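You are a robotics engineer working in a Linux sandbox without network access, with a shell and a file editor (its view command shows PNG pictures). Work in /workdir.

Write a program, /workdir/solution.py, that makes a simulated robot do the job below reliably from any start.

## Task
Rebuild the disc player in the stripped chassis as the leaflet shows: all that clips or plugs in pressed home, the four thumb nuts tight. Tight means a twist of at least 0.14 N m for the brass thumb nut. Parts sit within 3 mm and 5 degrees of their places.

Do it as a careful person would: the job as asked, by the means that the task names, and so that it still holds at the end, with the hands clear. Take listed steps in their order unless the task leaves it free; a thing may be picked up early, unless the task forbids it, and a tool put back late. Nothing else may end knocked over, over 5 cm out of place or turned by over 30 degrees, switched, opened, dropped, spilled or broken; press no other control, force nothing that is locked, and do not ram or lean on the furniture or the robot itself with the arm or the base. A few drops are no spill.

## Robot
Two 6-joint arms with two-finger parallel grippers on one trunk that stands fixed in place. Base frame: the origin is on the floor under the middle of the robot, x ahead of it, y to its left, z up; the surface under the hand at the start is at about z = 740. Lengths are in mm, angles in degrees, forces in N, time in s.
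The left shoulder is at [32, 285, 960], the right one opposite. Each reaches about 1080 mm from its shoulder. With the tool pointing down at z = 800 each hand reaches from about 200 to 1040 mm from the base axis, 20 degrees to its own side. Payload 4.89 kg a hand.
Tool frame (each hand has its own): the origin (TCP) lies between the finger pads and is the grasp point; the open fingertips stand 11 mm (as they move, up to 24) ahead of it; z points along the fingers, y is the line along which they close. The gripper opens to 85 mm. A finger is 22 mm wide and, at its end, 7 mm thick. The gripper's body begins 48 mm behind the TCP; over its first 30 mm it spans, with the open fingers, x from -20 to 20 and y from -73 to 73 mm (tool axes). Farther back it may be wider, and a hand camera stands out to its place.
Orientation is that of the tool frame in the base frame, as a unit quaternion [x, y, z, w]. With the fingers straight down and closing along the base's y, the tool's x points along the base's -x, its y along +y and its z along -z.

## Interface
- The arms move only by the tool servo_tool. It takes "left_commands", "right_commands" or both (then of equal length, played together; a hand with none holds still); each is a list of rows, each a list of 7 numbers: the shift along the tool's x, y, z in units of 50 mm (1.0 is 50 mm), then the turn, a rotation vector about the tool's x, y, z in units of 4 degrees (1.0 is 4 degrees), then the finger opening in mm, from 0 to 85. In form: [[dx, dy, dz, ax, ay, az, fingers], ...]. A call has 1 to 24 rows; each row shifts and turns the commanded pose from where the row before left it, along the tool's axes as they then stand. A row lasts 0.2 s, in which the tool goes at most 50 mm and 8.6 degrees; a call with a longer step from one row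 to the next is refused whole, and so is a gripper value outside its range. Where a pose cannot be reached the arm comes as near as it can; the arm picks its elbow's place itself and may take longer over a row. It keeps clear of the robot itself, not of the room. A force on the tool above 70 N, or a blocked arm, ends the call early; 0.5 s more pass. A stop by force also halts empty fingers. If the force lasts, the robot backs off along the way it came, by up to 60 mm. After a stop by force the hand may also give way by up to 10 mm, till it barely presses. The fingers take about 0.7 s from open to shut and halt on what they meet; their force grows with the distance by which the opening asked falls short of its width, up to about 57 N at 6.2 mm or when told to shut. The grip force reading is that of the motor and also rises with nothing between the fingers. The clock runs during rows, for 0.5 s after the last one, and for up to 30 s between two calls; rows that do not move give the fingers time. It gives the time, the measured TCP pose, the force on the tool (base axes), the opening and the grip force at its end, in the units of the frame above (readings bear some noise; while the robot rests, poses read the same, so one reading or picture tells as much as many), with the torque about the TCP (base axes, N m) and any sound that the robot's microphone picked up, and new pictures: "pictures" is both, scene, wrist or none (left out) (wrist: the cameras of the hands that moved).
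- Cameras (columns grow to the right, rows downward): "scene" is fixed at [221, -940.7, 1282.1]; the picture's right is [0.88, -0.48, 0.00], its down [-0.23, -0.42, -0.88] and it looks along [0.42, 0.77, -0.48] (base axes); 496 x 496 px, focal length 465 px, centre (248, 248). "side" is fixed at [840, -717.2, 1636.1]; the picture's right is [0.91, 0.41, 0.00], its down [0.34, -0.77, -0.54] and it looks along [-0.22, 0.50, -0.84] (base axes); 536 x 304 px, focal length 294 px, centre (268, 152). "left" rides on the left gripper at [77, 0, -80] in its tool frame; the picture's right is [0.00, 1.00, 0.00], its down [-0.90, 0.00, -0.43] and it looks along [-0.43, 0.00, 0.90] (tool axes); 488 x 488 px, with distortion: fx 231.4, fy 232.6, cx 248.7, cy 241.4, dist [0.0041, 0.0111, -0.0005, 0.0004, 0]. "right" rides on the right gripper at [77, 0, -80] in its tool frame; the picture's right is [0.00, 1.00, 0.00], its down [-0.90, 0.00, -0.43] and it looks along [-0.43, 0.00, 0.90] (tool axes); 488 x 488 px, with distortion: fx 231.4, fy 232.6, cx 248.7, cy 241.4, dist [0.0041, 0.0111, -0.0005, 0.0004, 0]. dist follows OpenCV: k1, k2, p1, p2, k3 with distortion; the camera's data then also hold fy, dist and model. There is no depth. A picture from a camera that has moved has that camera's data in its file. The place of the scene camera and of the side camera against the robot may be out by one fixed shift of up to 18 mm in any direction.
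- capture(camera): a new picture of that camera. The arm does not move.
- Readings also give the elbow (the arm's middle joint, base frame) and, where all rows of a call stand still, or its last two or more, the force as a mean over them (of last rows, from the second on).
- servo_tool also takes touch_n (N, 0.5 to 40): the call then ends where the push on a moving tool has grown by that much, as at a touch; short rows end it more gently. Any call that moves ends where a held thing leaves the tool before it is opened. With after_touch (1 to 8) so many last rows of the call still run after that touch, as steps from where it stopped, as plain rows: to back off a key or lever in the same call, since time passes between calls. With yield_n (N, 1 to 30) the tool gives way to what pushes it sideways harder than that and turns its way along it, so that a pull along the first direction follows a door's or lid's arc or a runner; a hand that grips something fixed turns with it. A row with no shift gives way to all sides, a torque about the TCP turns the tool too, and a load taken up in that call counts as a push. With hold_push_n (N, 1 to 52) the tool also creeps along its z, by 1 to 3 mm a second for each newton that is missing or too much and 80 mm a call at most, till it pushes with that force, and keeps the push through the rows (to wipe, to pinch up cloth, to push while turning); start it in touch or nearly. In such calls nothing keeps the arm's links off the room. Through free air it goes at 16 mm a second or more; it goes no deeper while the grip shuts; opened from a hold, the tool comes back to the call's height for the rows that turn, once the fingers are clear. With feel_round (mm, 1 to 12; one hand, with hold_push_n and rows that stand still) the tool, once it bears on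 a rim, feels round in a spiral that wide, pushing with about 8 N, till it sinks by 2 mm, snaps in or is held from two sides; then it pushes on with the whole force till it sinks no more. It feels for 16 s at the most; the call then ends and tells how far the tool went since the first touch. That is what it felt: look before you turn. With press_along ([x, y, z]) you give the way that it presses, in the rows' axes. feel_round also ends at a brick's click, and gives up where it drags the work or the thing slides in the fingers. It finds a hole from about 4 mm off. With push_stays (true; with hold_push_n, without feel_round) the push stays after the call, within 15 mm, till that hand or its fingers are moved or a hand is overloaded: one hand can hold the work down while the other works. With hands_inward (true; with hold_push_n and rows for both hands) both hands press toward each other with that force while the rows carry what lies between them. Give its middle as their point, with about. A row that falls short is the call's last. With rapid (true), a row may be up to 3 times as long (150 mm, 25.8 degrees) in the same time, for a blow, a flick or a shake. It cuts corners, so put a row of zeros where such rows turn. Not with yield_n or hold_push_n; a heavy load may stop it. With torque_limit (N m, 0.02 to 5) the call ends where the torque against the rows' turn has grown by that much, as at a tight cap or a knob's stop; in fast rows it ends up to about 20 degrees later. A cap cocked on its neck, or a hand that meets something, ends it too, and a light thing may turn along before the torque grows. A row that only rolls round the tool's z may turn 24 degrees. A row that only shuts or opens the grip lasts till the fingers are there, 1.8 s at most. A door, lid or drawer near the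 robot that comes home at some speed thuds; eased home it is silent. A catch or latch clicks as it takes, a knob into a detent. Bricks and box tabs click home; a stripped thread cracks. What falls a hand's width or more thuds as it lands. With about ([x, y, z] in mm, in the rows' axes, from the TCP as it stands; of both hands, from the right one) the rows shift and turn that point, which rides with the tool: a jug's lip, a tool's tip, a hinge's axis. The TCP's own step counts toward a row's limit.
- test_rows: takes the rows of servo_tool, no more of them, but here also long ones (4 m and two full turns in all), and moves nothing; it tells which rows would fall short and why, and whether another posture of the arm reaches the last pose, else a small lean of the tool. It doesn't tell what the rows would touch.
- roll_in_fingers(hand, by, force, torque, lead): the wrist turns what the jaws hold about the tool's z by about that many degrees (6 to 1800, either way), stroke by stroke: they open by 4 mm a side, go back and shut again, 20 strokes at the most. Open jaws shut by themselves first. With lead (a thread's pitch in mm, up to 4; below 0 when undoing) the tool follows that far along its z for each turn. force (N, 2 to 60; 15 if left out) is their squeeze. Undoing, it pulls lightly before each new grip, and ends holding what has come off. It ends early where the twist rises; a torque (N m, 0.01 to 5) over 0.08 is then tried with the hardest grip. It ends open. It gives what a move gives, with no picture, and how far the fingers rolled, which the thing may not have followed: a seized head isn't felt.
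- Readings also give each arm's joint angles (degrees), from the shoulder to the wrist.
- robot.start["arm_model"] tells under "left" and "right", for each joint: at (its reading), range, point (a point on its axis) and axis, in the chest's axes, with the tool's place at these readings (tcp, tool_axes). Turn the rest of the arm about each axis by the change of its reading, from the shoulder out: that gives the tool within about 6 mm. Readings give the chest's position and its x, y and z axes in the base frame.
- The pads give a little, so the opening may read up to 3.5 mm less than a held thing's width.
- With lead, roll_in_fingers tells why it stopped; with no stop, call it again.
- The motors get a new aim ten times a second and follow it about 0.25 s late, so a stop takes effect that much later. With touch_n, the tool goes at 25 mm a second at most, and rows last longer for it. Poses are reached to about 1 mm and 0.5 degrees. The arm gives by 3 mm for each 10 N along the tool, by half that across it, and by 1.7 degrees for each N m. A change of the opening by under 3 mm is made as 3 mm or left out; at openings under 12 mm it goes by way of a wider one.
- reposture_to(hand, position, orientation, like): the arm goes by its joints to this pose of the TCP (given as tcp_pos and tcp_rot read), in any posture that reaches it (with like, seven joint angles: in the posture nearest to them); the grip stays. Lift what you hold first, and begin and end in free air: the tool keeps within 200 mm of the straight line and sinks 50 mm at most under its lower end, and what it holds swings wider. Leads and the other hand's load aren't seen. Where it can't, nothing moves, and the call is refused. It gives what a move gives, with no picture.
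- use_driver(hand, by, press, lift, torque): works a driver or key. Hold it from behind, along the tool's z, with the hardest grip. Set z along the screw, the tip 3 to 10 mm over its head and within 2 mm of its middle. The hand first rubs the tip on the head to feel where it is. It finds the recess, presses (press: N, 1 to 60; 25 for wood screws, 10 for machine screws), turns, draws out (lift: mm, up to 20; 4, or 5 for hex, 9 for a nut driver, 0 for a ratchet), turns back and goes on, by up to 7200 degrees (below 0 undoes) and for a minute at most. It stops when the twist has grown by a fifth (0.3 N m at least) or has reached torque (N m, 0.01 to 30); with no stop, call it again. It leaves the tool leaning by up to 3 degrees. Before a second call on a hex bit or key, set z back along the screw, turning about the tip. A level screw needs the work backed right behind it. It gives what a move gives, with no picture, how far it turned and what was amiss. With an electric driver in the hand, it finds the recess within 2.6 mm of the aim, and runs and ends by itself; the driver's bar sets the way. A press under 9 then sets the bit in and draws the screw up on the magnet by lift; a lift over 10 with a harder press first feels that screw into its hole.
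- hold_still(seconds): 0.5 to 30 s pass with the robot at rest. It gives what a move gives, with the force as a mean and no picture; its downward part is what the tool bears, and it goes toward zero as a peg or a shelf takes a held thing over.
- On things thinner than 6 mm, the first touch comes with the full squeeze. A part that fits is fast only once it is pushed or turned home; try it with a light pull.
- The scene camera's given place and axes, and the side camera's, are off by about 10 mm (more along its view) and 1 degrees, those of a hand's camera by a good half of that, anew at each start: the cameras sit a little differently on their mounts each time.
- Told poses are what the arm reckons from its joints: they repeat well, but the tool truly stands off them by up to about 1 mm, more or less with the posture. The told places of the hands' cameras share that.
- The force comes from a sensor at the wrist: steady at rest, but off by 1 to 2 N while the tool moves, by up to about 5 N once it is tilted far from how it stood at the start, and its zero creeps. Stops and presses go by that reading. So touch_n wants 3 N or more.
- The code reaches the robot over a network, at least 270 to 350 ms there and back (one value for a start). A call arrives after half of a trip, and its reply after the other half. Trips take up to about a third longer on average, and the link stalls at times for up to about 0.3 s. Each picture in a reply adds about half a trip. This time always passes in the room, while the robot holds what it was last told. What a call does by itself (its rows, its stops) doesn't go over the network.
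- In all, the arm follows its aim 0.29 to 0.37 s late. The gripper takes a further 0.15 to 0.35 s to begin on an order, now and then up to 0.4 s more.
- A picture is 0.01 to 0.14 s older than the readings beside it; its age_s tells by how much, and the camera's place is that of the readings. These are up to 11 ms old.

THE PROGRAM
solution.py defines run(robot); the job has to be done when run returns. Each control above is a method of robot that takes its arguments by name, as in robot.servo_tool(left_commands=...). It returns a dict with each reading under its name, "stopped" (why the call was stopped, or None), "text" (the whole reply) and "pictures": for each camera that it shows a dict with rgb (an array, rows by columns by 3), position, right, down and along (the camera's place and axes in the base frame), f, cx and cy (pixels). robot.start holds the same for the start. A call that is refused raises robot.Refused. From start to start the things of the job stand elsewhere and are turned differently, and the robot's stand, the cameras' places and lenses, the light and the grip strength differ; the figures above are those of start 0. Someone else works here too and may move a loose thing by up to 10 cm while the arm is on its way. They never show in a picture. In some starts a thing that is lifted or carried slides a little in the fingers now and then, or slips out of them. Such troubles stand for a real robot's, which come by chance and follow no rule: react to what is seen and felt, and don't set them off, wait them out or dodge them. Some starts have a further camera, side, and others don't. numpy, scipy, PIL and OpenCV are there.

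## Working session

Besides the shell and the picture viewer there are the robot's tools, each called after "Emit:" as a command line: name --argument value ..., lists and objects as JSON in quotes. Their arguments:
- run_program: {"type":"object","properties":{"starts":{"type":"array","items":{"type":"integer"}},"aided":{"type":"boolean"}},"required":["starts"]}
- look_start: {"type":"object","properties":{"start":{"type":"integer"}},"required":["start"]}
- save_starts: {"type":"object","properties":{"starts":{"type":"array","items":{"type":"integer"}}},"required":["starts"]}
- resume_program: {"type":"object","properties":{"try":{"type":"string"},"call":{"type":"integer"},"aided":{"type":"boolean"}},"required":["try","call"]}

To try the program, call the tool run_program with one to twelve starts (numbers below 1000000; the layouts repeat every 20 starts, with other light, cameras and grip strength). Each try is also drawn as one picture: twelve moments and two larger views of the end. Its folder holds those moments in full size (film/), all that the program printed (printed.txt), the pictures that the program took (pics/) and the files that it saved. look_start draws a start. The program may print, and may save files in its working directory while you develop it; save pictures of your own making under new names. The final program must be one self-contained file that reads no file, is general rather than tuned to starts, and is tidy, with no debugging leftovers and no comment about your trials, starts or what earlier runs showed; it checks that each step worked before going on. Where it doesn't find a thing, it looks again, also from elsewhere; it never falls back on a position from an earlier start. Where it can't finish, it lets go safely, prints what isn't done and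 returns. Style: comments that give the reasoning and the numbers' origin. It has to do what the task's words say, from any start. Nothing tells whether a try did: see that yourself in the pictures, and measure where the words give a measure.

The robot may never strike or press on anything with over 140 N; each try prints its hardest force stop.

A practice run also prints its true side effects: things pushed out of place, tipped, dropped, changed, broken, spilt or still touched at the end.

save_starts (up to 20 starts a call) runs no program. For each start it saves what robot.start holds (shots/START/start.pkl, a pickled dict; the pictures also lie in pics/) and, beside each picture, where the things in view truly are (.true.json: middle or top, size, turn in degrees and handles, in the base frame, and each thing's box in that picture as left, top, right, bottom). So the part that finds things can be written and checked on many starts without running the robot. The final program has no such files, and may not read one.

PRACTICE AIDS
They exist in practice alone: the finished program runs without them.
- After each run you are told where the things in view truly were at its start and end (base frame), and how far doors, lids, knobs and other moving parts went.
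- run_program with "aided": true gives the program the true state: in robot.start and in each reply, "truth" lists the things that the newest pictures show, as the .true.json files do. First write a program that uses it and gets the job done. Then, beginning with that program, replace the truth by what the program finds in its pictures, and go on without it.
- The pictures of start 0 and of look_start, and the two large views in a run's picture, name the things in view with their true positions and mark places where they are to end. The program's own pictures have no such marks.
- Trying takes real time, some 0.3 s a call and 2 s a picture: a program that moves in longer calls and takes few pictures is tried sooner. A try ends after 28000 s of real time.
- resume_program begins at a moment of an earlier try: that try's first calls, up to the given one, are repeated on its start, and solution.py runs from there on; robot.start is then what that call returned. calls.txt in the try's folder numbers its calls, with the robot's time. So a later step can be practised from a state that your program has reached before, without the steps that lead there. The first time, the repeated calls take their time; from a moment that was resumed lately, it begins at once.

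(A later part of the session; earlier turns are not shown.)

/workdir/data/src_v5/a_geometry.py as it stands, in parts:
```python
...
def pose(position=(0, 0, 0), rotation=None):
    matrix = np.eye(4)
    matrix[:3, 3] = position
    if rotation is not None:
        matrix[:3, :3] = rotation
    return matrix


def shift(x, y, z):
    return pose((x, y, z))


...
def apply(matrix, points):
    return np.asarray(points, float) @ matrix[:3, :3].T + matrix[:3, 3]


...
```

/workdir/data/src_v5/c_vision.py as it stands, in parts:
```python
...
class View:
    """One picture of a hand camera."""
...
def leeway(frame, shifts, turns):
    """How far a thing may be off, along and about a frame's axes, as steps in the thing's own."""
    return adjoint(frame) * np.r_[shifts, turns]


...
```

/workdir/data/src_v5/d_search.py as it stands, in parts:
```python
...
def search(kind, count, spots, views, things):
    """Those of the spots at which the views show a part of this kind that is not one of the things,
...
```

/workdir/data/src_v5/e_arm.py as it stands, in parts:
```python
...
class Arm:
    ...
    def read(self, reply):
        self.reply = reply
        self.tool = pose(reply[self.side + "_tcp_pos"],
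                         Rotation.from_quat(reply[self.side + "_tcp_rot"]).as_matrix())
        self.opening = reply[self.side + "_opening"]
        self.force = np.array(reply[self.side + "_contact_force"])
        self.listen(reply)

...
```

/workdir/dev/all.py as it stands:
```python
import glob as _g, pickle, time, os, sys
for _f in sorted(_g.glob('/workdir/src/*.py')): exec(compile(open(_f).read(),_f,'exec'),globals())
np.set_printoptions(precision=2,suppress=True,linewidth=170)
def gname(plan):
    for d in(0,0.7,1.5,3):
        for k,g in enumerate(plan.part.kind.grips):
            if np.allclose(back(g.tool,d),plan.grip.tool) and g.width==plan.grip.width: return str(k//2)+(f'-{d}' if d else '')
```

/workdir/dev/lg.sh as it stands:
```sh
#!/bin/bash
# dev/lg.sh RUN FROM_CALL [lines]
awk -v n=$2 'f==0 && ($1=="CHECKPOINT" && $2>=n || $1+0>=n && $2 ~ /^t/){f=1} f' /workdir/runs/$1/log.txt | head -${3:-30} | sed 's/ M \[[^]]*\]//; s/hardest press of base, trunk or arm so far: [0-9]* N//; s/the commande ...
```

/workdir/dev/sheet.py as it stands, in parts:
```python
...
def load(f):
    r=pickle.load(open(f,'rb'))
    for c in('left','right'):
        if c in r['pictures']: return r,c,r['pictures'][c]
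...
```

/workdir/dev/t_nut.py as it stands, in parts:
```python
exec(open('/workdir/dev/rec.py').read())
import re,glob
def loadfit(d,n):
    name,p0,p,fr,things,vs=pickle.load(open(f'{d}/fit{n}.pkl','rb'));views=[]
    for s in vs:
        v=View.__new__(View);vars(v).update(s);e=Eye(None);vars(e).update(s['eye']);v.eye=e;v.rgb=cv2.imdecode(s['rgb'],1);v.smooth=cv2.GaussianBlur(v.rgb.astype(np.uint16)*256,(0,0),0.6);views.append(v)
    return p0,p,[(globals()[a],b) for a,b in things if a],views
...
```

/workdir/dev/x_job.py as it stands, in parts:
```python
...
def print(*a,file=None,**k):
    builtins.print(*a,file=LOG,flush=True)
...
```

View /workdir/view/a.png

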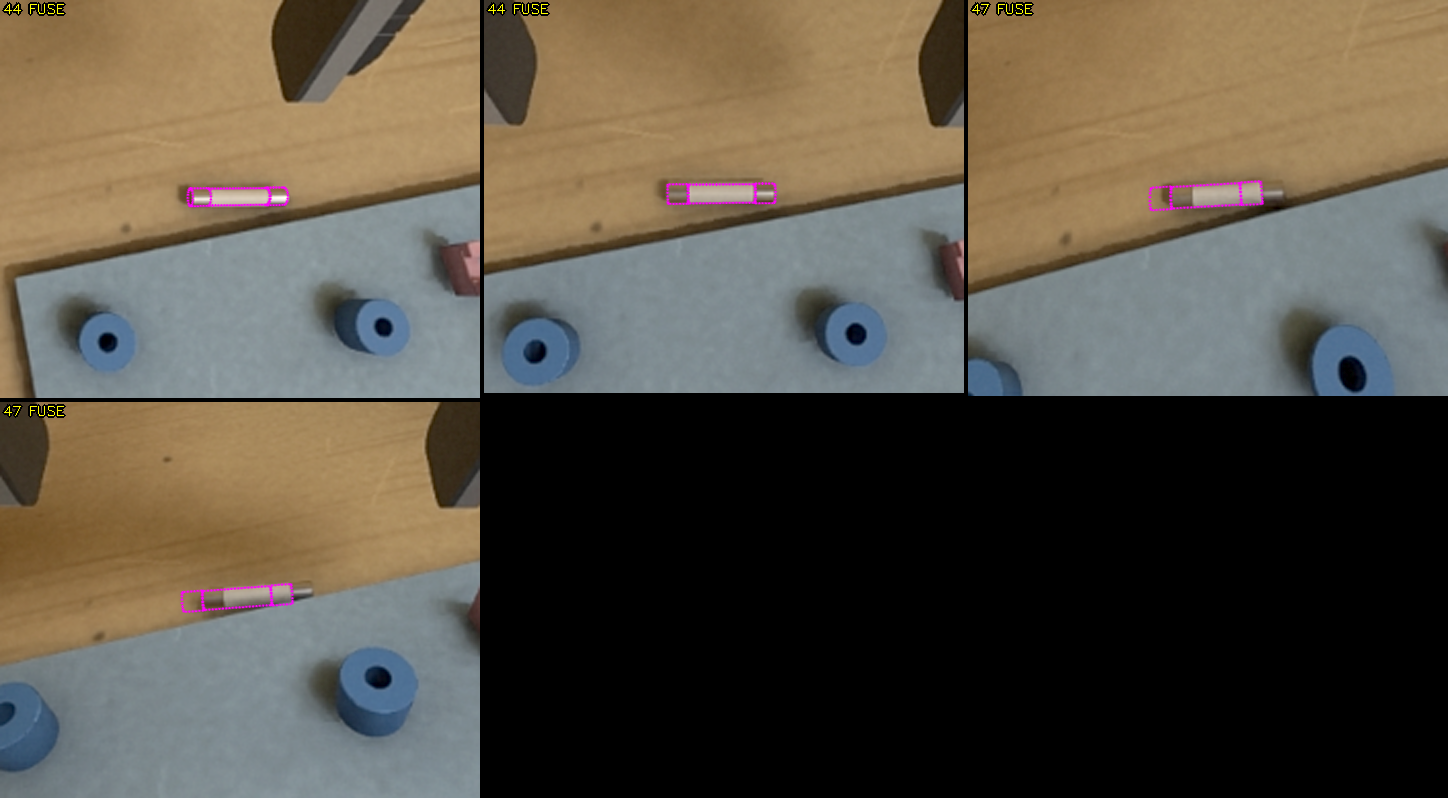

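```bash
cd /workdir && export W=170; dev/lg.sh 036_start105 89 12; echo; dev/lg.sh 036_start113 57 12; echo; dev/lg.sh 036_start110 228 12; echo; dev/lg.sh 036_start105 116 48 | tail -38
```

```text
  89 t245 l 2r j50  @ [11.3,139.0,105.3] F [0.2,0.0,-0.3] o 50.0 0.0 
CHECKPOINT 89 step 2 switch real 454 cpu 50
PLAN switch 1.4 left open 35.6 grip 0 -> seat from [135.6,421.5,15.9] z[-0.0,0.0,1.0]
  90 t251 l 24r j85  @ [61.3,271.1,105.1] F [0.2,-0.6,0.0] o 85.1 0.2 
    fit#24 SWITCH 2 v d [0.46,0.3,-0.19] [0.1,-0.0,-0.1] w 0.49
    fit#25 SWITCH 2 v d [0.0,0.01,-0.01] [-0.0,-0.0,-0.0] w 0.49
    fit#26 SWITCH 2 v d [1.75,-1.87,2.75] [-9.6,2.7,3.2] w 0.17
    fit#27 SWITCH 2 v d [-0.43,-0.84,1.46] [0.2,2.7,1.3] w 0.17
    fit#28 SWITCH 2 v d [0.07,0.76,0.44] [-0.0,-0.0,0.0] w 0.44
   seen True [136.2,422.6,14.4] z[-0.0,-0.0,1.0] truth-belief [-0.8,-1.3,1.6]
  94 t263 l 3r j36  @ [137.2,412.1,60.5] F [0.2,-0.2,0.4] o 36.0 0.1 
  95 t265 l 5r j36 {'touch_n': 6} @ [137.3,412.1,50.6] F [0.4,-0.3,0.0] o 34.0 0.0 r5 TOUCH

  57 t184 r 2r j50  @ [9.6,-129.1,102.2] F [0.3,0.3,-0.2] o 49.6 0.0 
CHECKPOINT 57 step 1 mains board real 385 cpu 47
PLAN mains board 1.2 left open 39.4 grip 1 -> seat from [107.5,289.5,15.1] z[0.0,0.0,1.0]
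  59 t193 l 16r j85  @ [167.2,294.9,89.8] F [0.5,-0.2,0.0] o 85.3 0.0 
    fit#13 MAINS 2 v d [0.14,-0.05,0.35] [0.0,-0.1,0.0] w 0.34
    fit#14 MAINS 2 v d [-0.0,-0.0,0.02] [0.0,-0.0,0.0] w 0.34
    fit#15 MAINS 2 v d [0.16,-0.6,0.58] [0.8,-0.0,0.1] w 0.22
    fit#16 MAINS 2 v d [-0.0,-0.02,0.03] [0.0,-0.0,-0.0] w 0.22
    fit#17 MAINS 2 v d [0.12,-0.01,0.29] [-0.0,-0.0,-0.1] w 0.30
   seen True [107.8,289.5,14.0] z[-0.0,-0.0,1.0] truth-belief [-21.2,-21.8,1.3]
  61 t198 l 3r j39  @ [107.4,294.5,59.1] F [0.7,-0.2,0.2] o 40.1 0.1 
  62 t199 l 5r j39 {'touch_n': 6} @ [107.1,294.4,51.8] F [-0.2,0.1,1.7] o 40.1 0.1 r4 TOUCH

CHECKPOINT 228 step 9 damper real 780 cpu 67
PLAN damper 7.7 left open 24 grip 8 -> mat from [174.9,445.7,1.8] z[0.0,1.0,-0.0]
  229 t569 l 24r j85  @ [159.0,411.1,102.7] F [-0.2,0.2,0.6] o 84.7 0.0 
    fit#109 DAMPER 2 v d [0.11,1.15,-0.22] [4.0,0.1,1.8] w 0.41
    fit#110 DAMPER 2 v d [-0.01,0.1,-0.07] [0.7,0.0,-0.0] w 0.42
    fit#111 DAMPER 2 v d [-0.08,0.59,0.08] [0.0,0.0,0.3] w 0.33
   seen True [175.0,447.0,1.5] z[-0.0,1.0,0.0] truth-belief [-0.9,-0.5,-1.0]
  232 t576 l 3r j24  @ [176.6,434.6,43.0] F [0.1,0.5,0.5] o 24.0 0.1 
  233 t578 l 6r j24 {'touch_n': 6} @ [175.8,440.4,28.3] F [0.2,0.2,1.6] o 24.0 0.3 r6 TOUCH
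damper: the fingers met something
  234 t580 l 6r j24 {'touch_n': 20} @ [176.5,428.8,56.0] F [0.3,0.6,-0.1] o 24.0 0.0 
  235 t584 l 14r j85  @ [160.9,406.8,103.7] F [0.1,0.5,-0.1] o 84.7 0.1 

  124 t343 l 5r j0 {'touch_n': 25} @ [172.6,336.4,47.1] F [-0.2,0.1,0.0] o 32.0 57.0 
  127 t352 l 7r j0 {'touch_n': 12} @ [-30.9,139.4,78.8] F [-0.2,0.0,0.6] o 32.0 56.9 
    fit#45 FUSE 1 v d [0.27,-0.05,0.17] [-0.0,-0.1,0.1] w 0.37
    fit#46 FUSE 1 v d [0.05,-0.01,0.96] [0.0,-0.5,-0.0] w 0.42
    fit#47 FUSE 1 v d [1.68,-0.15,-1.13] [0.0,-0.9,-0.1] w 0.48
    fit#48 CHASSIS 1 v d [0.6,-0.21,0.07] [0.0,0.0,-0.1] w 0.55
    fit#49 MAINS 1 v d [0.12,0.09,-0.15] [0.0,0.0,-0.0] w 0.46
  128 t354 l 3r j0 {'touch_n': 6} @ [-30.5,139.0,67.1] F [-0.4,0.0,0.0] o 32.0 56.7 
     off seat hover [-0.2,-0.1,9.0] [-0.2,0.0,0.3]
  129 t356 l 5r j0 {'touch_n': 5} @ [-30.3,139.3,62.0] F [0.4,0.3,1.3] o 32.0 56.3 r5 TOUCH
     off seat sunk True [-0.0,0.2,3.9] [-0.2,0.1,0.3]
  130 t359 l 2r j36  @ [-30.3,139.2,62.0] F [0.1,-0.1,0.6] o 36.7 0.0 
    fit#50 CHASSIS 1 v d [0.07,-0.27,0.0] [-0.0,0.0,0.1] w 0.54
    fit#51 MAINS 1 v d [-0.03,-0.12,-0.01] [0.0,-0.0,-0.1] w 0.48
    fit#52 FUSE 1 v d [-0.52,-0.05,-2.0] [-0.1,0.0,0.3] w 0.34
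    fit#53 FUSE 1 v d [0.72,0.29,3.41] [0.5,0.0,-0.8] w 0.37
   seated 6.4 truth-belief [22.1,-0.9,-5.1]
  132 t362 l 2r j0  @ [-31.0,138.4,84.1] F [0.2,-0.1,0.8] o 0.0 45.7 
  133 t364 l 3r j0 {'touch_n': 5} @ [-31.1,138.3,72.1] F [0.0,0.0,0.3] o 0.0 46.1 
  134 t366 l 7r j0 {'touch_n': 5} @ [-31.0,138.3,58.9] F [0.2,-0.2,0.3] o 0.0 45.8 
fuse: it is not felt at its seat
  135 t368 l 6r j0 {'touch_n': 20} @ [-30.7,138.5,88.8] F [0.1,0.1,-0.1] o 0.0 45.8 
  136 t370 l 4r j85  @ [-47.8,102.1,115.4] F [0.5,0.7,0.3] o 85.1 0.0 
   look_round ['[-7.9,137.5,29.6] z[0.0,0.0,1.0]']
PLAN fuse 1.9 left open 44 grip 0 -> seat from [-7.9,137.5,29.6] z[0.0,0.0,1.0]
    fit#54 FUSE 2 v d [0.07,-0.19,0.66] [0.1,0.0,0.7] w 0.47
    fit#55 FUSE 2 v d [-0.01,-0.0,0.13] [0.2,-0.0,0.1] w 0.47
    fit#56 FUSE 2 v d [0.22,0.09,0.02] [0.0,-0.0,-0.4] w 0.37
   seen True [-7.9,137.3,30.4] z[0.0,0.0,1.0] truth-belief [-0.5,0.3,-0.4]
  142 t385 l 3r j44  @ [-7.9,137.1,78.6] F [0.4,-0.3,0.4] o 44.5 0.0 
  143 t387 l 5r j44 {'touch_n': 6} @ [-8.1,137.4,53.5] F [0.6,0.2,0.7] o 44.5 0.0 
  144 t390 l 3r j0  @ [-8.2,137.4,53.5] F [0.0,-0.2,0.9] o 32.0 56.8 
  145 t392 l 5r j0 {'touch_n': 25} @ [-7.8,137.4,73.6] F [0.4,-0.3,-0.4] o 32.0 56.8 
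  146 t394 l 6r j0 {'touch_n': 12} @ [-30.6,138.6,79.0] F [0.4,0.0,0.1] o 32.0 57.0 
    fit#57 FUSE 1 v d [-0.08,0.02,-0.07] [0.0,0.0,-0.3] w 0.40
    fit#58 FUSE 1 v d [0.02,0.03,-0.42] [0.0,-0.2,-0.3] w 0.42
    fit#59 FUSE 1 v d [2.18,-0.04,-3.27] [0.0,-0.9,-0.5] w 0.49
    fit#60 CHASSIS 1 v d [-0.09,0.13,-0.04] [0.0,0.0,-0.0] w 0.57
```

```bash
cd /workdir && export W=150; dev/lg.sh 036_start111 410 75 | grep -v "^  [0-9]* t.* j85" | head -60
```

```text
CHECKPOINT 410 step 16 display real 2544 cpu 79
PLAN display 3.9 right open 83.6 grip 1 -> seat from [211.8,-428.5,3.4] z[-0.8,0.7,0.1]
    fit#214 DISPLAY 2 v d [3.73,0.33,-0.56] [0.1,-0.8,2.5] w 0.49
    fit#215 DISPLAY 2 v d [0.02,0.01,-0.05] [-0.0,-0.0,-0.0] w 0.49
    fit#216 DISPLAY 2 v d [3.92,0.19,-0.43] [-0.5,16.9,2.4] w 0.41
    fit#217 DISPLAY 2 v d [0.16,0.08,0.13] [0.3,1.1,-0.2] w 0.41
    fit#218 DISPLAY 2 v d [-0.09,-0.02,-0.02] [0.0,0.0,0.2] w 0.36
   seen True [215.5,-428.1,2.8] z[-0.8,0.6,0.1] truth-belief [0.1,0.1,-0.4]
  413 t1728 r 3r j84  @ [200.4,-411.6,39.4] F [0.1,-0.1,-1.8] o 85.3 0.1 
  414 t1730 r 6r j84 {'touch_n': 6} @ [212.1,-423.1,19.4] F [0.3,0.4,-1.8] o 85.3 0.0 
  416 t1734 r 3r j0  @ [211.9,-423.1,20.7] F [0.5,0.4,0.9] o 72.0 43.4 
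  417 t1736 r 4r j0 {'touch_n': 25} @ [212.4,-423.5,40.4] F [1.3,0.1,-1.9] o 72.0 43.6 
  418 t1742 r 24r j0  @ [51.0,-203.6,174.6] F [-0.6,-1.0,-2.3] o 46.0 2.0 heard: thud | r21 the held thing left the tool; the commanded pose is now th
display: it slipped out of the fingers
  420 t1750 r 13r j0 {'touch_n': 12} @ [211.5,-423.1,50.3] F [0.6,0.1,-2.8] o 0.0 34.4 
    fit#219 DISPLAY 1 v d [-0.0,-0.0,0.0] [-0.0,0.0,0.0] w 0.01
    fit#220 DISPLAY 1 v d [0.06,-0.05,0.14] [-0.0,-0.0,0.0] w 0.01
    fit#221 DISPLAY 1 v d [-2.34,1.92,1.09] [0.2,0.4,0.0] w 0.02
  421 t1752 r 4r j0 {'touch_n': 6} @ [211.5,-423.0,32.4] F [0.5,-0.4,-1.7] o 0.0 35.1 
  422 t1755 r 9r j0 {'touch_n': 4} @ [211.4,-423.0,17.3] F [1.4,0.1,-0.7] o 0.0 34.6 r9 TOUCH
  423 t1757 r 2r j76  @ [211.1,-422.5,16.9] F [0.6,0.2,-1.6] o 76.4 0.1 
  425 t1762 r 7r j76 {'touch_n': 20} @ [183.6,-396.1,63.3] F [0.4,0.1,-1.9] o 76.4 0.0 
    fit#222 CHASSIS 2 v d [-1.03,-0.18,-0.13] [0.0,-0.0,-0.1] w 0.49
    fit#223 CHASSIS 2 v d [0.0,-0.0,-0.01] [0.0,-0.0,-0.0] w 0.49
PLAN display 4.1 right open 83.6 grip 1 -> seat from [215.5,-428.1,2.8] z[-0.8,0.6,0.1]
    fit#224 DISPLAY 2 v d [-0.03,0.37,0.55] [1.1,0.0,-0.5] w 0.05
    fit#225 DISPLAY 2 v d [-0.2,0.42,0.29] [0.3,0.2,-0.1] w 0.05
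    fit#226 DISPLAY 2 v d [-0.17,0.0,0.05] [0.6,0.3,-0.4] w 0.04
    fit#227 DISPLAY 2 v d [-0.17,0.05,0.03] [0.0,-0.0,0.1] w 0.04
display: it is not where it was
   look_round ['[205.4,-343.6,8.1] z[-0.3,0.0,1.0]']
PLAN display 1.7 right open 21.4 grip 0 -> seat from [205.4,-343.6,8.1] z[-0.3,0.0,1.0]
    fit#228 DISPLAY 2 v d [-1.16,0.41,-0.31] [-0.4,1.5,0.1] w 0.41
    fit#229 DISPLAY 2 v d [0.13,0.05,-0.04] [-0.0,-0.3,-0.0] w 0.27
    fit#230 DISPLAY 2 v d [2.9,-0.14,0.52] [-0.1,4.9,0.6] w 0.21
    fit#231 DISPLAY 2 v d [0.04,-0.12,0.14] [-0.1,0.3,-0.0] w 0.21
display: it is not where it was
   look_round ['[219.9,-234.2,3.6] z[0.3,0.9,-0.0]']
PLAN display 11.3 right open 25.3 grip 4 -> mat from [219.9,-234.2,3.6] z[0.3,0.9,-0.0]
    fit#232 DISPLAY 2 v d [0.1,0.05,0.01] [-1.5,0.1,-0.1] w 0.46
    fit#233 DISPLAY 2 v d [-0.0,0.0,0.01] [-0.1,0.0,0.0] w 0.46
    fit#234 DISPLAY 2 v d [0.24,-0.78,1.79] [3.0,4.4,-1.2] w 0.21
    fit#235 DISPLAY 2 v d [-0.14,-0.04,0.43] [1.2,1.5,0.3] w 0.22
    fit#236 DISPLAY 2 v d [0.38,-0.47,0.02] [-0.0,0.0,-1.1] w 0.31
   seen True [220.0,-234.1,3.6] z[0.3,0.9,-0.0] truth-belief [-0.2,0.1,-1.1]
  445 t1826 r 3r j25  @ [207.9,-222.4,51.9] F [1.4,0.2,0.3] o 24.7 0.0 
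  446 t1828 r 5r j25 {'touch_n': 6} @ [205.2,-222.6,27.0] F [1.0,0.6,0.8] o 24.7 0.1 
  447 t1830 r 3r j0  @ [205.2,-222.5,27.0] F [0.9,0.6,1.3] o 20.8 43.3 
  448 t1832 r 4r j0 {'touch_n': 25} @ [204.8,-222.5,47.2] F [1.7,-0.4,0.0] o 20.8 43.7 
  450 t1840 r 11r j0 {'touch_n': 12} @ [-38.5,-300.7,56.1] F [1.1,0.5,0.2] o 20.8 43.6 
    fit#237 DISPLAY 1 v d [-0.2,0.17,-0.12] [-0.1,0.1,0.6] w 0.36
    fit#238 DISPLAY 1 v d [-0.15,0.23,-0.57] [0.1,-0.1,0.7] w 0.39
    fit#239 DISPLAY 1 v d [0.18,0.82,-1.28] [0.3,-0.2,0.8] w 0.40
  451 t1842 r 4r j0 {'touch_n': 6} @ [-38.3,-300.8,38.1] F [0.3,0.6,0.0] o 20.8 43.5 
  452 t1844 r 9r j0 {'touch_n': 4} @ [-38.1,-300.7,27.2] F [1.1,0.1,1.3] o 20.8 44.1 r8 TOUCH
  453 t1846 r 2r j25  @ [-38.1,-300.7,27.2] F [0.7,-0.1,0.1] o 24.7 0.0 
PLAN display 6.1 right open 83.6 grip 1 -> seat from [-25.0,-285.0,4.7] z[-0.9,0.5,0.0]
    fit#240 DISPLAY 2 v d [0.46,-0.15,-0.11] [-0.8,-1.2,-0.1] w 0.62
    fit#241 DISPLAY 2 v d [0.01,-0.01,-0.03] [0.1,0.1,0.0] w 0.62
    fit#242 DISPLAY 2 v d [0.58,-0.23,0.2] [-0.2,0.2,-0.1] w 0.47
```

```bash
cd /workdir && cat dev/rec.py | head -40; cat > dev/ld.py <<'EOF'
exec(open('/workdir/dev/rec.py').read())
import glob,re
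def load_fit(d,n):
    name,p0,p,fr,things,vs=pickle.load(open(f'{d}/fit{n}.pkl','rb'));V=[]
    for s in vs:
        v=View.__new__(View);vars(v).update(s);e=Eye(None);vars(e).update(s['eye']);v.eye=e;v.rgb=cv2.imdecode(s['rgb'],1);v.smooth=cv2.GaussianBlur(v.rgb.astype(np.uint16)*256,(0,0),0.6);V.append(v)
    return globals()[name],p0,p,fr,[(globals()[a],b) for a,b in things if a],V
def kind_of(solid): return next(k for k in KINDS.values() if k.solid is solid)
def r1(x,n=1): return str(np.round(np.asarray(x,float),n).tolist()).replace(' ','')
def logs(pat):
    for f in sorted(glob.glob(f'/workdir/runs/{pat}/log.txt')): yield os.path.dirname(f),open(f).read().split('\n')
EOF
cat > dev/t_seated.py <<'EOF'
exec(open('/workdir/dev/ld.py').read())
S=sys.argv[1]
for d,L in logs(sys.argv[2]):
    for i,l in enumerate(L):
        if l.startswith('   seated') and f' {S} ' in L[i-1]:
            j=i-1
            while f' {S} ' in L[j-1]: j-=1
            n=int(re.search(r'#(\d+)',L[j])[1]);solid,p0,p,fr,things,V=load_fit(d,n)
            out=[]
            for x in (0,-6,6):
                q,w=max((fit(solid,p0@shift(x,0,h),V,fr,things,8) for h in (0,3)),key=lambda e:e[1])
                out.append(f'{w:.2f} '+r1(apply(q,solid.centre)-apply(p0,solid.centre)))
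            print(d[-8:],n,len(V),' | '.join(out),l.split('belief')[-1])
EOF
for s in DISPLAY SWITCH; do python3 dev/t_seated.py $s '036*'; done
```

```text
exec(open('/workdir/dev/all.py').read())
def recording(n):
    D=pickle.load(open(f'/workdir/data/s{n}.pkl','rb'));E={};V={'left':[],'right':[]}
    for tag,h,p,g,T in D['log']:
        if h not in E: E[h]=Eye(inverse(T)@told_place(p))
        v=View(p,E[h],g);v.tag=tag;v.T=T;V[h].append(v)
    f=f'/workdir/data/cal{n}.pkl'
    if os.path.exists(f):
        c=pickle.load(open(f,'rb'));D['frame']=c['frame']
        for h in E: E[h].mount=c[h];find_cast(E[h],V[h],D['frame'])
    return D,E,V
def overlay(v,items,k=1.,gain=1.4,crop=None,size=None):
    """items: (solid, world pose[, things])"""
    P=[]
    for it in items:
        e=v.edges(it[0],it[1],it[2] if len(it)>2 else (),2) if it[1] is not None else Edges(v,it[0],inverse(v.eye.on_tool),[],2,1)
        if len(e): P.append(e.pixels)
    P=np.vstack(P) if P else np.zeros((0,2))
    lo,hi=np.array([0,0]),np.array([488,488])
    if crop and len(P): lo=np.maximum(P.min(0)-crop,0).astype(int);hi=np.minimum(P.max(0)+crop,487).astype(int)
    if size: k=size/(hi-lo).max()
    im=cv2.resize(np.ascontiguousarray(v.rgb[lo[1]:hi[1],lo[0]:hi[0],::-1]),None,fx=k,fy=k,interpolation=cv2.INTER_CUBIC);im=(255*(im/255.)**(1/gain)).astype(np.uint8)
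    for p in (P-lo+.5)*k-.5: cv2.circle(im,tuple(np.rint(p*8).astype(int).tolist()),5,(255,0,255),-1,cv2.LINE_AA,3)
    return np.ascontiguousarray(im[::-1,::-1])
def pack(ims,out='/workdir/view/a.png',W=1800):
    x=y=h=0;pos=[]
    for im in ims:
        if x+im.shape[1]>W: x=0;y+=h+4;h=0
        pos.append((x,y));x+=im.shape[1]+4;h=max(h,im.shape[0])
    o=np.zeros((y+h,max(x+im.shape[1] for im,(x,y) in zip(ims,pos)),3),np.uint8)
    for im,(x,y) in zip(ims,pos): o[y:y+im.shape[0],x:x+im.shape[1]]=im
    cv2.imwrite(out,o)
def label(im,t): cv2.putText(im,str(t),(3,13),0,0.45,(0,0,0),3);cv2.putText(im,str(t),(3,13),0,0.45,(0,255,255),1);return im
start102 201 2 0.45 [-0.9,0.4,0.6] | 0.33 [-4.8,-0.6,5.1] | 0.23 [6.8,0.1,7.7]  [-0.4,0.8,0.5]
start103 219 2 0.30 [-0.7,-0.5,2.0] | 0.26 [-5.3,1.1,4.6] | 0.19 [6.8,-0.3,7.0]  [-0.4,-1.4,-0.1]
start104 239 2 0.49 [-0.8,0.1,0.4] | 0.35 [-5.8,1.0,5.6] | 0.23 [7.1,-0.0,7.1]  [-1.2,-0.6,0.5]
start105 255 2 0.37 [-0.9,-0.5,0.6] | 0.27 [-5.6,0.8,5.5] | 0.21 [6.8,0.0,7.6]  [-0.8,0.0,2.1]
start106 226 1 0.56 [-0.8,-0.0,3.6] | 0.15 [-7.8,-0.0,1.5] | 0.37 [6.8,-0.0,0.0]  [-0.8,0.2,0.4]
start106 230 1 0.38 [-0.4,0.1,-0.5] | 0.31 [-5.6,1.1,7.4] | 0.22 [6.4,0.0,4.5]  [-0.9,0.3,0.4]
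start106 234 1 0.38 [-0.5,0.2,-0.6] | 0.32 [-5.7,0.8,7.4] | 0.19 [6.1,0.0,4.0]  [-0.9,0.1,0.6]
start106 238 1 0.41 [-0.6,0.3,-0.8] | 0.33 [-5.7,0.9,7.2] | 0.20 [6.2,0.0,4.1]  [-1.0,0.3,0.6]
start107 230 2 0.53 [-0.8,0.2,0.7] | 0.38 [-5.1,-0.7,4.9] | 0.27 [6.8,0.0,7.3]  [-1.2,0.2,0.5]
start108 222 2 0.30 [-0.6,0.4,-2.4] | 0.32 [-5.4,-0.8,1.9] | 0.19 [6.7,-0.0,6.8]  [-6.2,-0.7,1.7]
start109 210 2 0.39 [-0.9,-0.4,0.1] | 0.28 [-4.4,1.3,4.8] | 0.18 [6.7,-0.1,6.7]  [-0.9,0.2,0.5]
start110 241 2 0.51 [-0.8,0.0,0.4] | 0.37 [-4.3,1.9,4.0] | 0.22 [6.9,-0.0,7.1]  [-1.2,-1.0,1.7]
start111 249 2 0.41 [-0.8,-0.3,0.2] | 0.30 [-4.9,1.1,4.4] | 0.22 [6.9,0.0,6.9]  [-0.9,-0.8,-0.7]
start112 210 2 0.43 [-0.7,0.0,0.1] | 0.31 [-4.7,-0.6,4.7] | 0.23 [6.8,-0.2,6.8]  [0.3,-0.9,0.8]
start113 209 2 0.44 [-0.9,0.2,0.3] | 0.32 [-4.7,1.6,3.9] | 0.22 [6.8,-0.1,6.8]  [0.1,0.1,1.0]
start102 32 1 0.56 [-0.6,-0.6,0.3] | 0.38 [-4.8,-0.1,6.2] | 0.20 [6.2,-0.5,6.1]  [-1.1,-0.2,0.5]
start103 32 1 0.55 [-0.7,-0.3,0.8] | 0.42 [-5.1,0.1,5.2] | 0.20 [6.4,-0.0,3.2]  [-0.3,-0.1,-0.3]
start104 52 1 0.46 [-0.9,-0.2,1.4] | 0.36 [-4.3,0.0,5.6] | 0.20 [6.3,-0.0,5.1]  [-1.4,-0.0,-0.8]
start105 39 1 0.36 [0.7,0.1,1.0] | 0.18 [-6.6,0.2,5.3] | 0.08 [6.4,0.2,1.6]  [0.2,-0.5,0.2]
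start106 32 1 0.49 [-0.9,-0.6,1.0] | 0.40 [-5.2,-0.1,5.6] | 0.22 [6.3,-0.4,3.8]  [-0.4,-1.3,0.3]
start107 31 1 0.58 [-0.7,0.1,1.1] | 0.47 [-5.0,0.5,5.6] | 0.26 [6.4,0.2,4.1]  [-0.1,-0.2,0.3]
start108 39 1 0.37 [-0.8,-0.0,0.5] | 0.24 [-5.1,0.0,5.1] | 0.18 [6.4,0.2,3.5]  [-1.2,0.5,0.2]
start109 30 1 0.39 [-0.4,-0.3,0.1] | 0.36 [-4.7,0.4,7.6] | 0.21 [6.4,-0.1,6.0]  [-0.5,-0.6,0.5]
start110 35 1 0.33 [0.6,0.1,1.2] | 0.18 [-6.2,0.3,6.3] | 0.19 [5.2,-0.3,7.6]  [-0.7,-0.1,-0.2]
start111 30 1 0.43 [-0.1,-0.4,0.0] | 0.38 [-4.0,-0.0,6.8] | 0.23 [5.5,0.1,-4.9]  [-0.0,-0.1,0.2]
start112 34 1 0.44 [-0.6,0.2,1.1] | 0.37 [-4.3,-0.3,6.1] | 0.21 [6.6,0.1,4.9]  [-0.1,0.3,0.0]
start113 37 1 0.63 [-0.3,-0.3,0.5] | 0.46 [-4.4,0.2,5.1] | 0.32 [5.4,-0.1,-3.1]  [-0.1,-0.2,-0.5]
```

```bash
cd /workdir && cat > dev/t_seated.py <<'EOF'
exec(open('/workdir/dev/ld.py').read())
S=sys.argv[1];R=[]
for d,L in logs(sys.argv[2]):
    for i,l in enumerate(L):
        if l.startswith('   seated') and f' {S} ' in L[i-1]:
            j=i-1
            while f' {S} ' in L[j-1]: j-=1
            n=int(re.search(r'#(\d+)',L[j])[1]);solid,p0,p,fr,things,V=load_fit(d,n)
            w0=max(float(x.split()[-1]) for x in L[j:i]);out=[];W=[]
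            for x in (-6,6):
                q,w=fit(solid,p0@shift(x,0,0),V,leeway(pose(solid.centre),(0.7,0.7,0.3),(0.3,4,1)),things,12)
                out.append(f'{w:.2f} '+r1(apply(q,solid.centre)-apply(p0,solid.centre)));W.append(w)
            R.append((w0-max(W),f"{d[-12:]} {n} {len(V)} {w0} {' | '.join(out)} {l}"))
print(len(R))
for _,s in sorted(R)[:6]: print(s)
EOF
for s in DISPLAY SWITCH DAMPER DRIVE PANEL; do python3 dev/t_seated.py $s '03[346]*'; done
```

```text
34
036_start108 222 2 0.3 0.43 [-6.1,-1.0,0.3] | 0.14 [8.6,-0.3,-0.0]    seated -2.4 truth-belief [-6.2,-0.7,1.7]
/034_start98 210 1 0.42 0.38 [-3.5,0.3,0.8] | 0.31 [5.1,-1.5,-0.7]    seated 0.3 truth-belief [-3.2,0.5,0.7]
/033_start65 218 1 0.49 0.39 [-4.5,-0.0,0.1] | 0.45 [5.0,-1.2,-0.8]    seated -0.3 truth-belief [-2.9,-0.0,1.3]
/034_start77 202 1 0.42 0.37 [-3.8,0.6,0.7] | 0.33 [5.4,0.2,-0.7]    seated -0.0 truth-belief [-3.1,0.9,1.2]
/034_start71 221 1 0.45 0.40 [-3.6,0.2,0.7] | 0.33 [5.3,-1.6,-0.6]    seated 0.1 truth-belief [-2.6,0.0,0.6]
/033_start63 201 1 0.47 0.39 [-3.7,0.7,0.6] | 0.41 [4.8,-1.0,-0.8]    seated -0.1 truth-belief [-3.4,1.0,1.9]
36
036_start113 37 1 0.63 0.26 [-6.4,-0.3,-0.5] | 0.57 [7.1,-0.1,0.3]    seated 0.5 truth-belief [-0.1,-0.2,-0.5]
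036_start110 35 1 0.33 0.12 [-6.8,0.2,0.1] | 0.26 [7.5,-0.1,-0.1]    seated 1.2 truth-belief [-0.7,-0.1,-0.2]
/034_start69 29 1 0.41 0.14 [-6.3,-0.2,-0.3] | 0.34 [5.6,-0.0,-0.2]    seated -0.2 truth-belief [0.0,-1.5,0.2]
/033_start70 29 1 0.35 0.15 [-8.2,-0.1,0.0] | 0.22 [7.5,-0.2,-0.3]    seated -0.2 truth-belief [-1.5,0.8,-0.4]
/034_start68 43 1 0.3 0.09 [-5.6,0.1,0.1] | 0.13 [8.9,-0.4,0.3]    seated 0.3 truth-belief [-0.1,0.2,-0.1]
/033_start60 29 1 0.32 0.09 [-7.2,-0.5,-0.1] | 0.13 [4.3,-0.3,-0.0]    seated 0.3 truth-belief [-0.1,0.1,1.5]
134
/034_start68 99 1 0.37 0.21 [-5.9,-0.3,-0.0] | 0.15 [5.9,-0.1,-0.0]    seated -0.1 truth-belief [-0.5,0.0,0.4]
/034_start68 108 1 0.4 0.22 [-6.1,-0.5,-0.1] | 0.19 [6.4,0.2,0.0]    seated -0.1 truth-belief [0.2,0.0,0.2]
/034_start69 68 1 0.4 0.17 [5.1,-0.4,-0.1] | 0.21 [-5.7,-0.4,0.0]    seated -0.6 truth-belief [-1.0,-0.4,0.4]
036_start106 98 1 0.48 0.27 [-6.1,-0.0,-0.0] | 0.18 [5.4,0.5,-0.0]    seated 0.3 truth-belief [-0.4,-0.1,0.2]
/034_start98 84 1 0.43 0.22 [-5.5,-0.4,0.0] | 0.16 [5.9,0.0,-0.0]    seated 0.3 truth-belief [-0.1,-0.4,0.0]
/034_start84 87 1 0.44 0.23 [-5.7,-0.2,0.0] | 0.19 [5.9,-0.3,0.0]    seated 0.2 truth-belief [0.2,-0.5,0.1]
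33
/033_start61 122 1 0.42 0.15 [-5.4,-0.3,-0.3] | 0.27 [4.7,-0.3,0.0]    seated -0.4 truth-belief [0.2,-0.5,0.4]
036_start104 167 1 0.46 0.21 [-4.2,-0.2,-0.4] | 0.31 [4.0,-0.4,-0.6]    seated -0.5 truth-belief [-1.0,0.2,0.0]
/034_start69 124 1 0.47 0.19 [-4.1,-0.0,0.0] | 0.32 [4.3,-0.3,-0.5]    seated -0.7 truth-belief [-0.8,-0.4,1.1]
/034_start74 124 1 0.39 0.18 [-5.1,0.2,-0.4] | 0.23 [5.3,0.1,0.1]    seated -0.6 truth-belief [-0.2,0.1,0.3]
/034_start68 137 1 0.4 0.15 [-4.8,0.1,-0.5] | 0.21 [4.8,-0.1,-0.4]    seated -0.7 truth-belief [-0.8,-0.1,0.7]
/033_start60 126 1 0.4 0.16 [-5.9,0.4,-0.4] | 0.21 [3.8,0.2,0.5]    seated -0.4 truth-belief [0.4,0.3,1.9]
29
/033_start73 206 1 0.24 0.57 [-7.3,0.1,-0.2] | 0.60 [3.1,-0.0,0.1]    seated 0.6 truth-belief [2.7,-0.2,1.9]
/034_start69 209 1 0.53 0.58 [-4.6,-0.0,-0.5] | 0.31 [7.2,0.0,-0.1]    seated 0.4 truth-belief [-2.8,-1.0,0.4]
/034_start71 235 1 0.65 0.69 [-3.9,-0.0,-0.2] | 0.49 [8.2,0.0,-0.0]    seated 1.4 truth-belief [-2.0,-0.2,1.3]
/034_start79 203 1 0.61 0.65 [-4.7,-0.0,-0.3] | 0.39 [7.3,0.0,-0.1]    seated 0.8 truth-belief [-2.9,0.5,1.0]
036_start109 223 2 0.39 0.26 [-7.0,-0.8,-0.2] | 0.38 [5.5,0.2,-0.5]    seated -0.1 truth-belief [0.3,-0.6,1.3]
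/034_start87 252 1 0.39 0.37 [-9.2,-0.1,-0.6] | 0.21 [6.2,0.0,-0.3]    seated -0.6 truth-belief [0.5,1.5,0.0]
```

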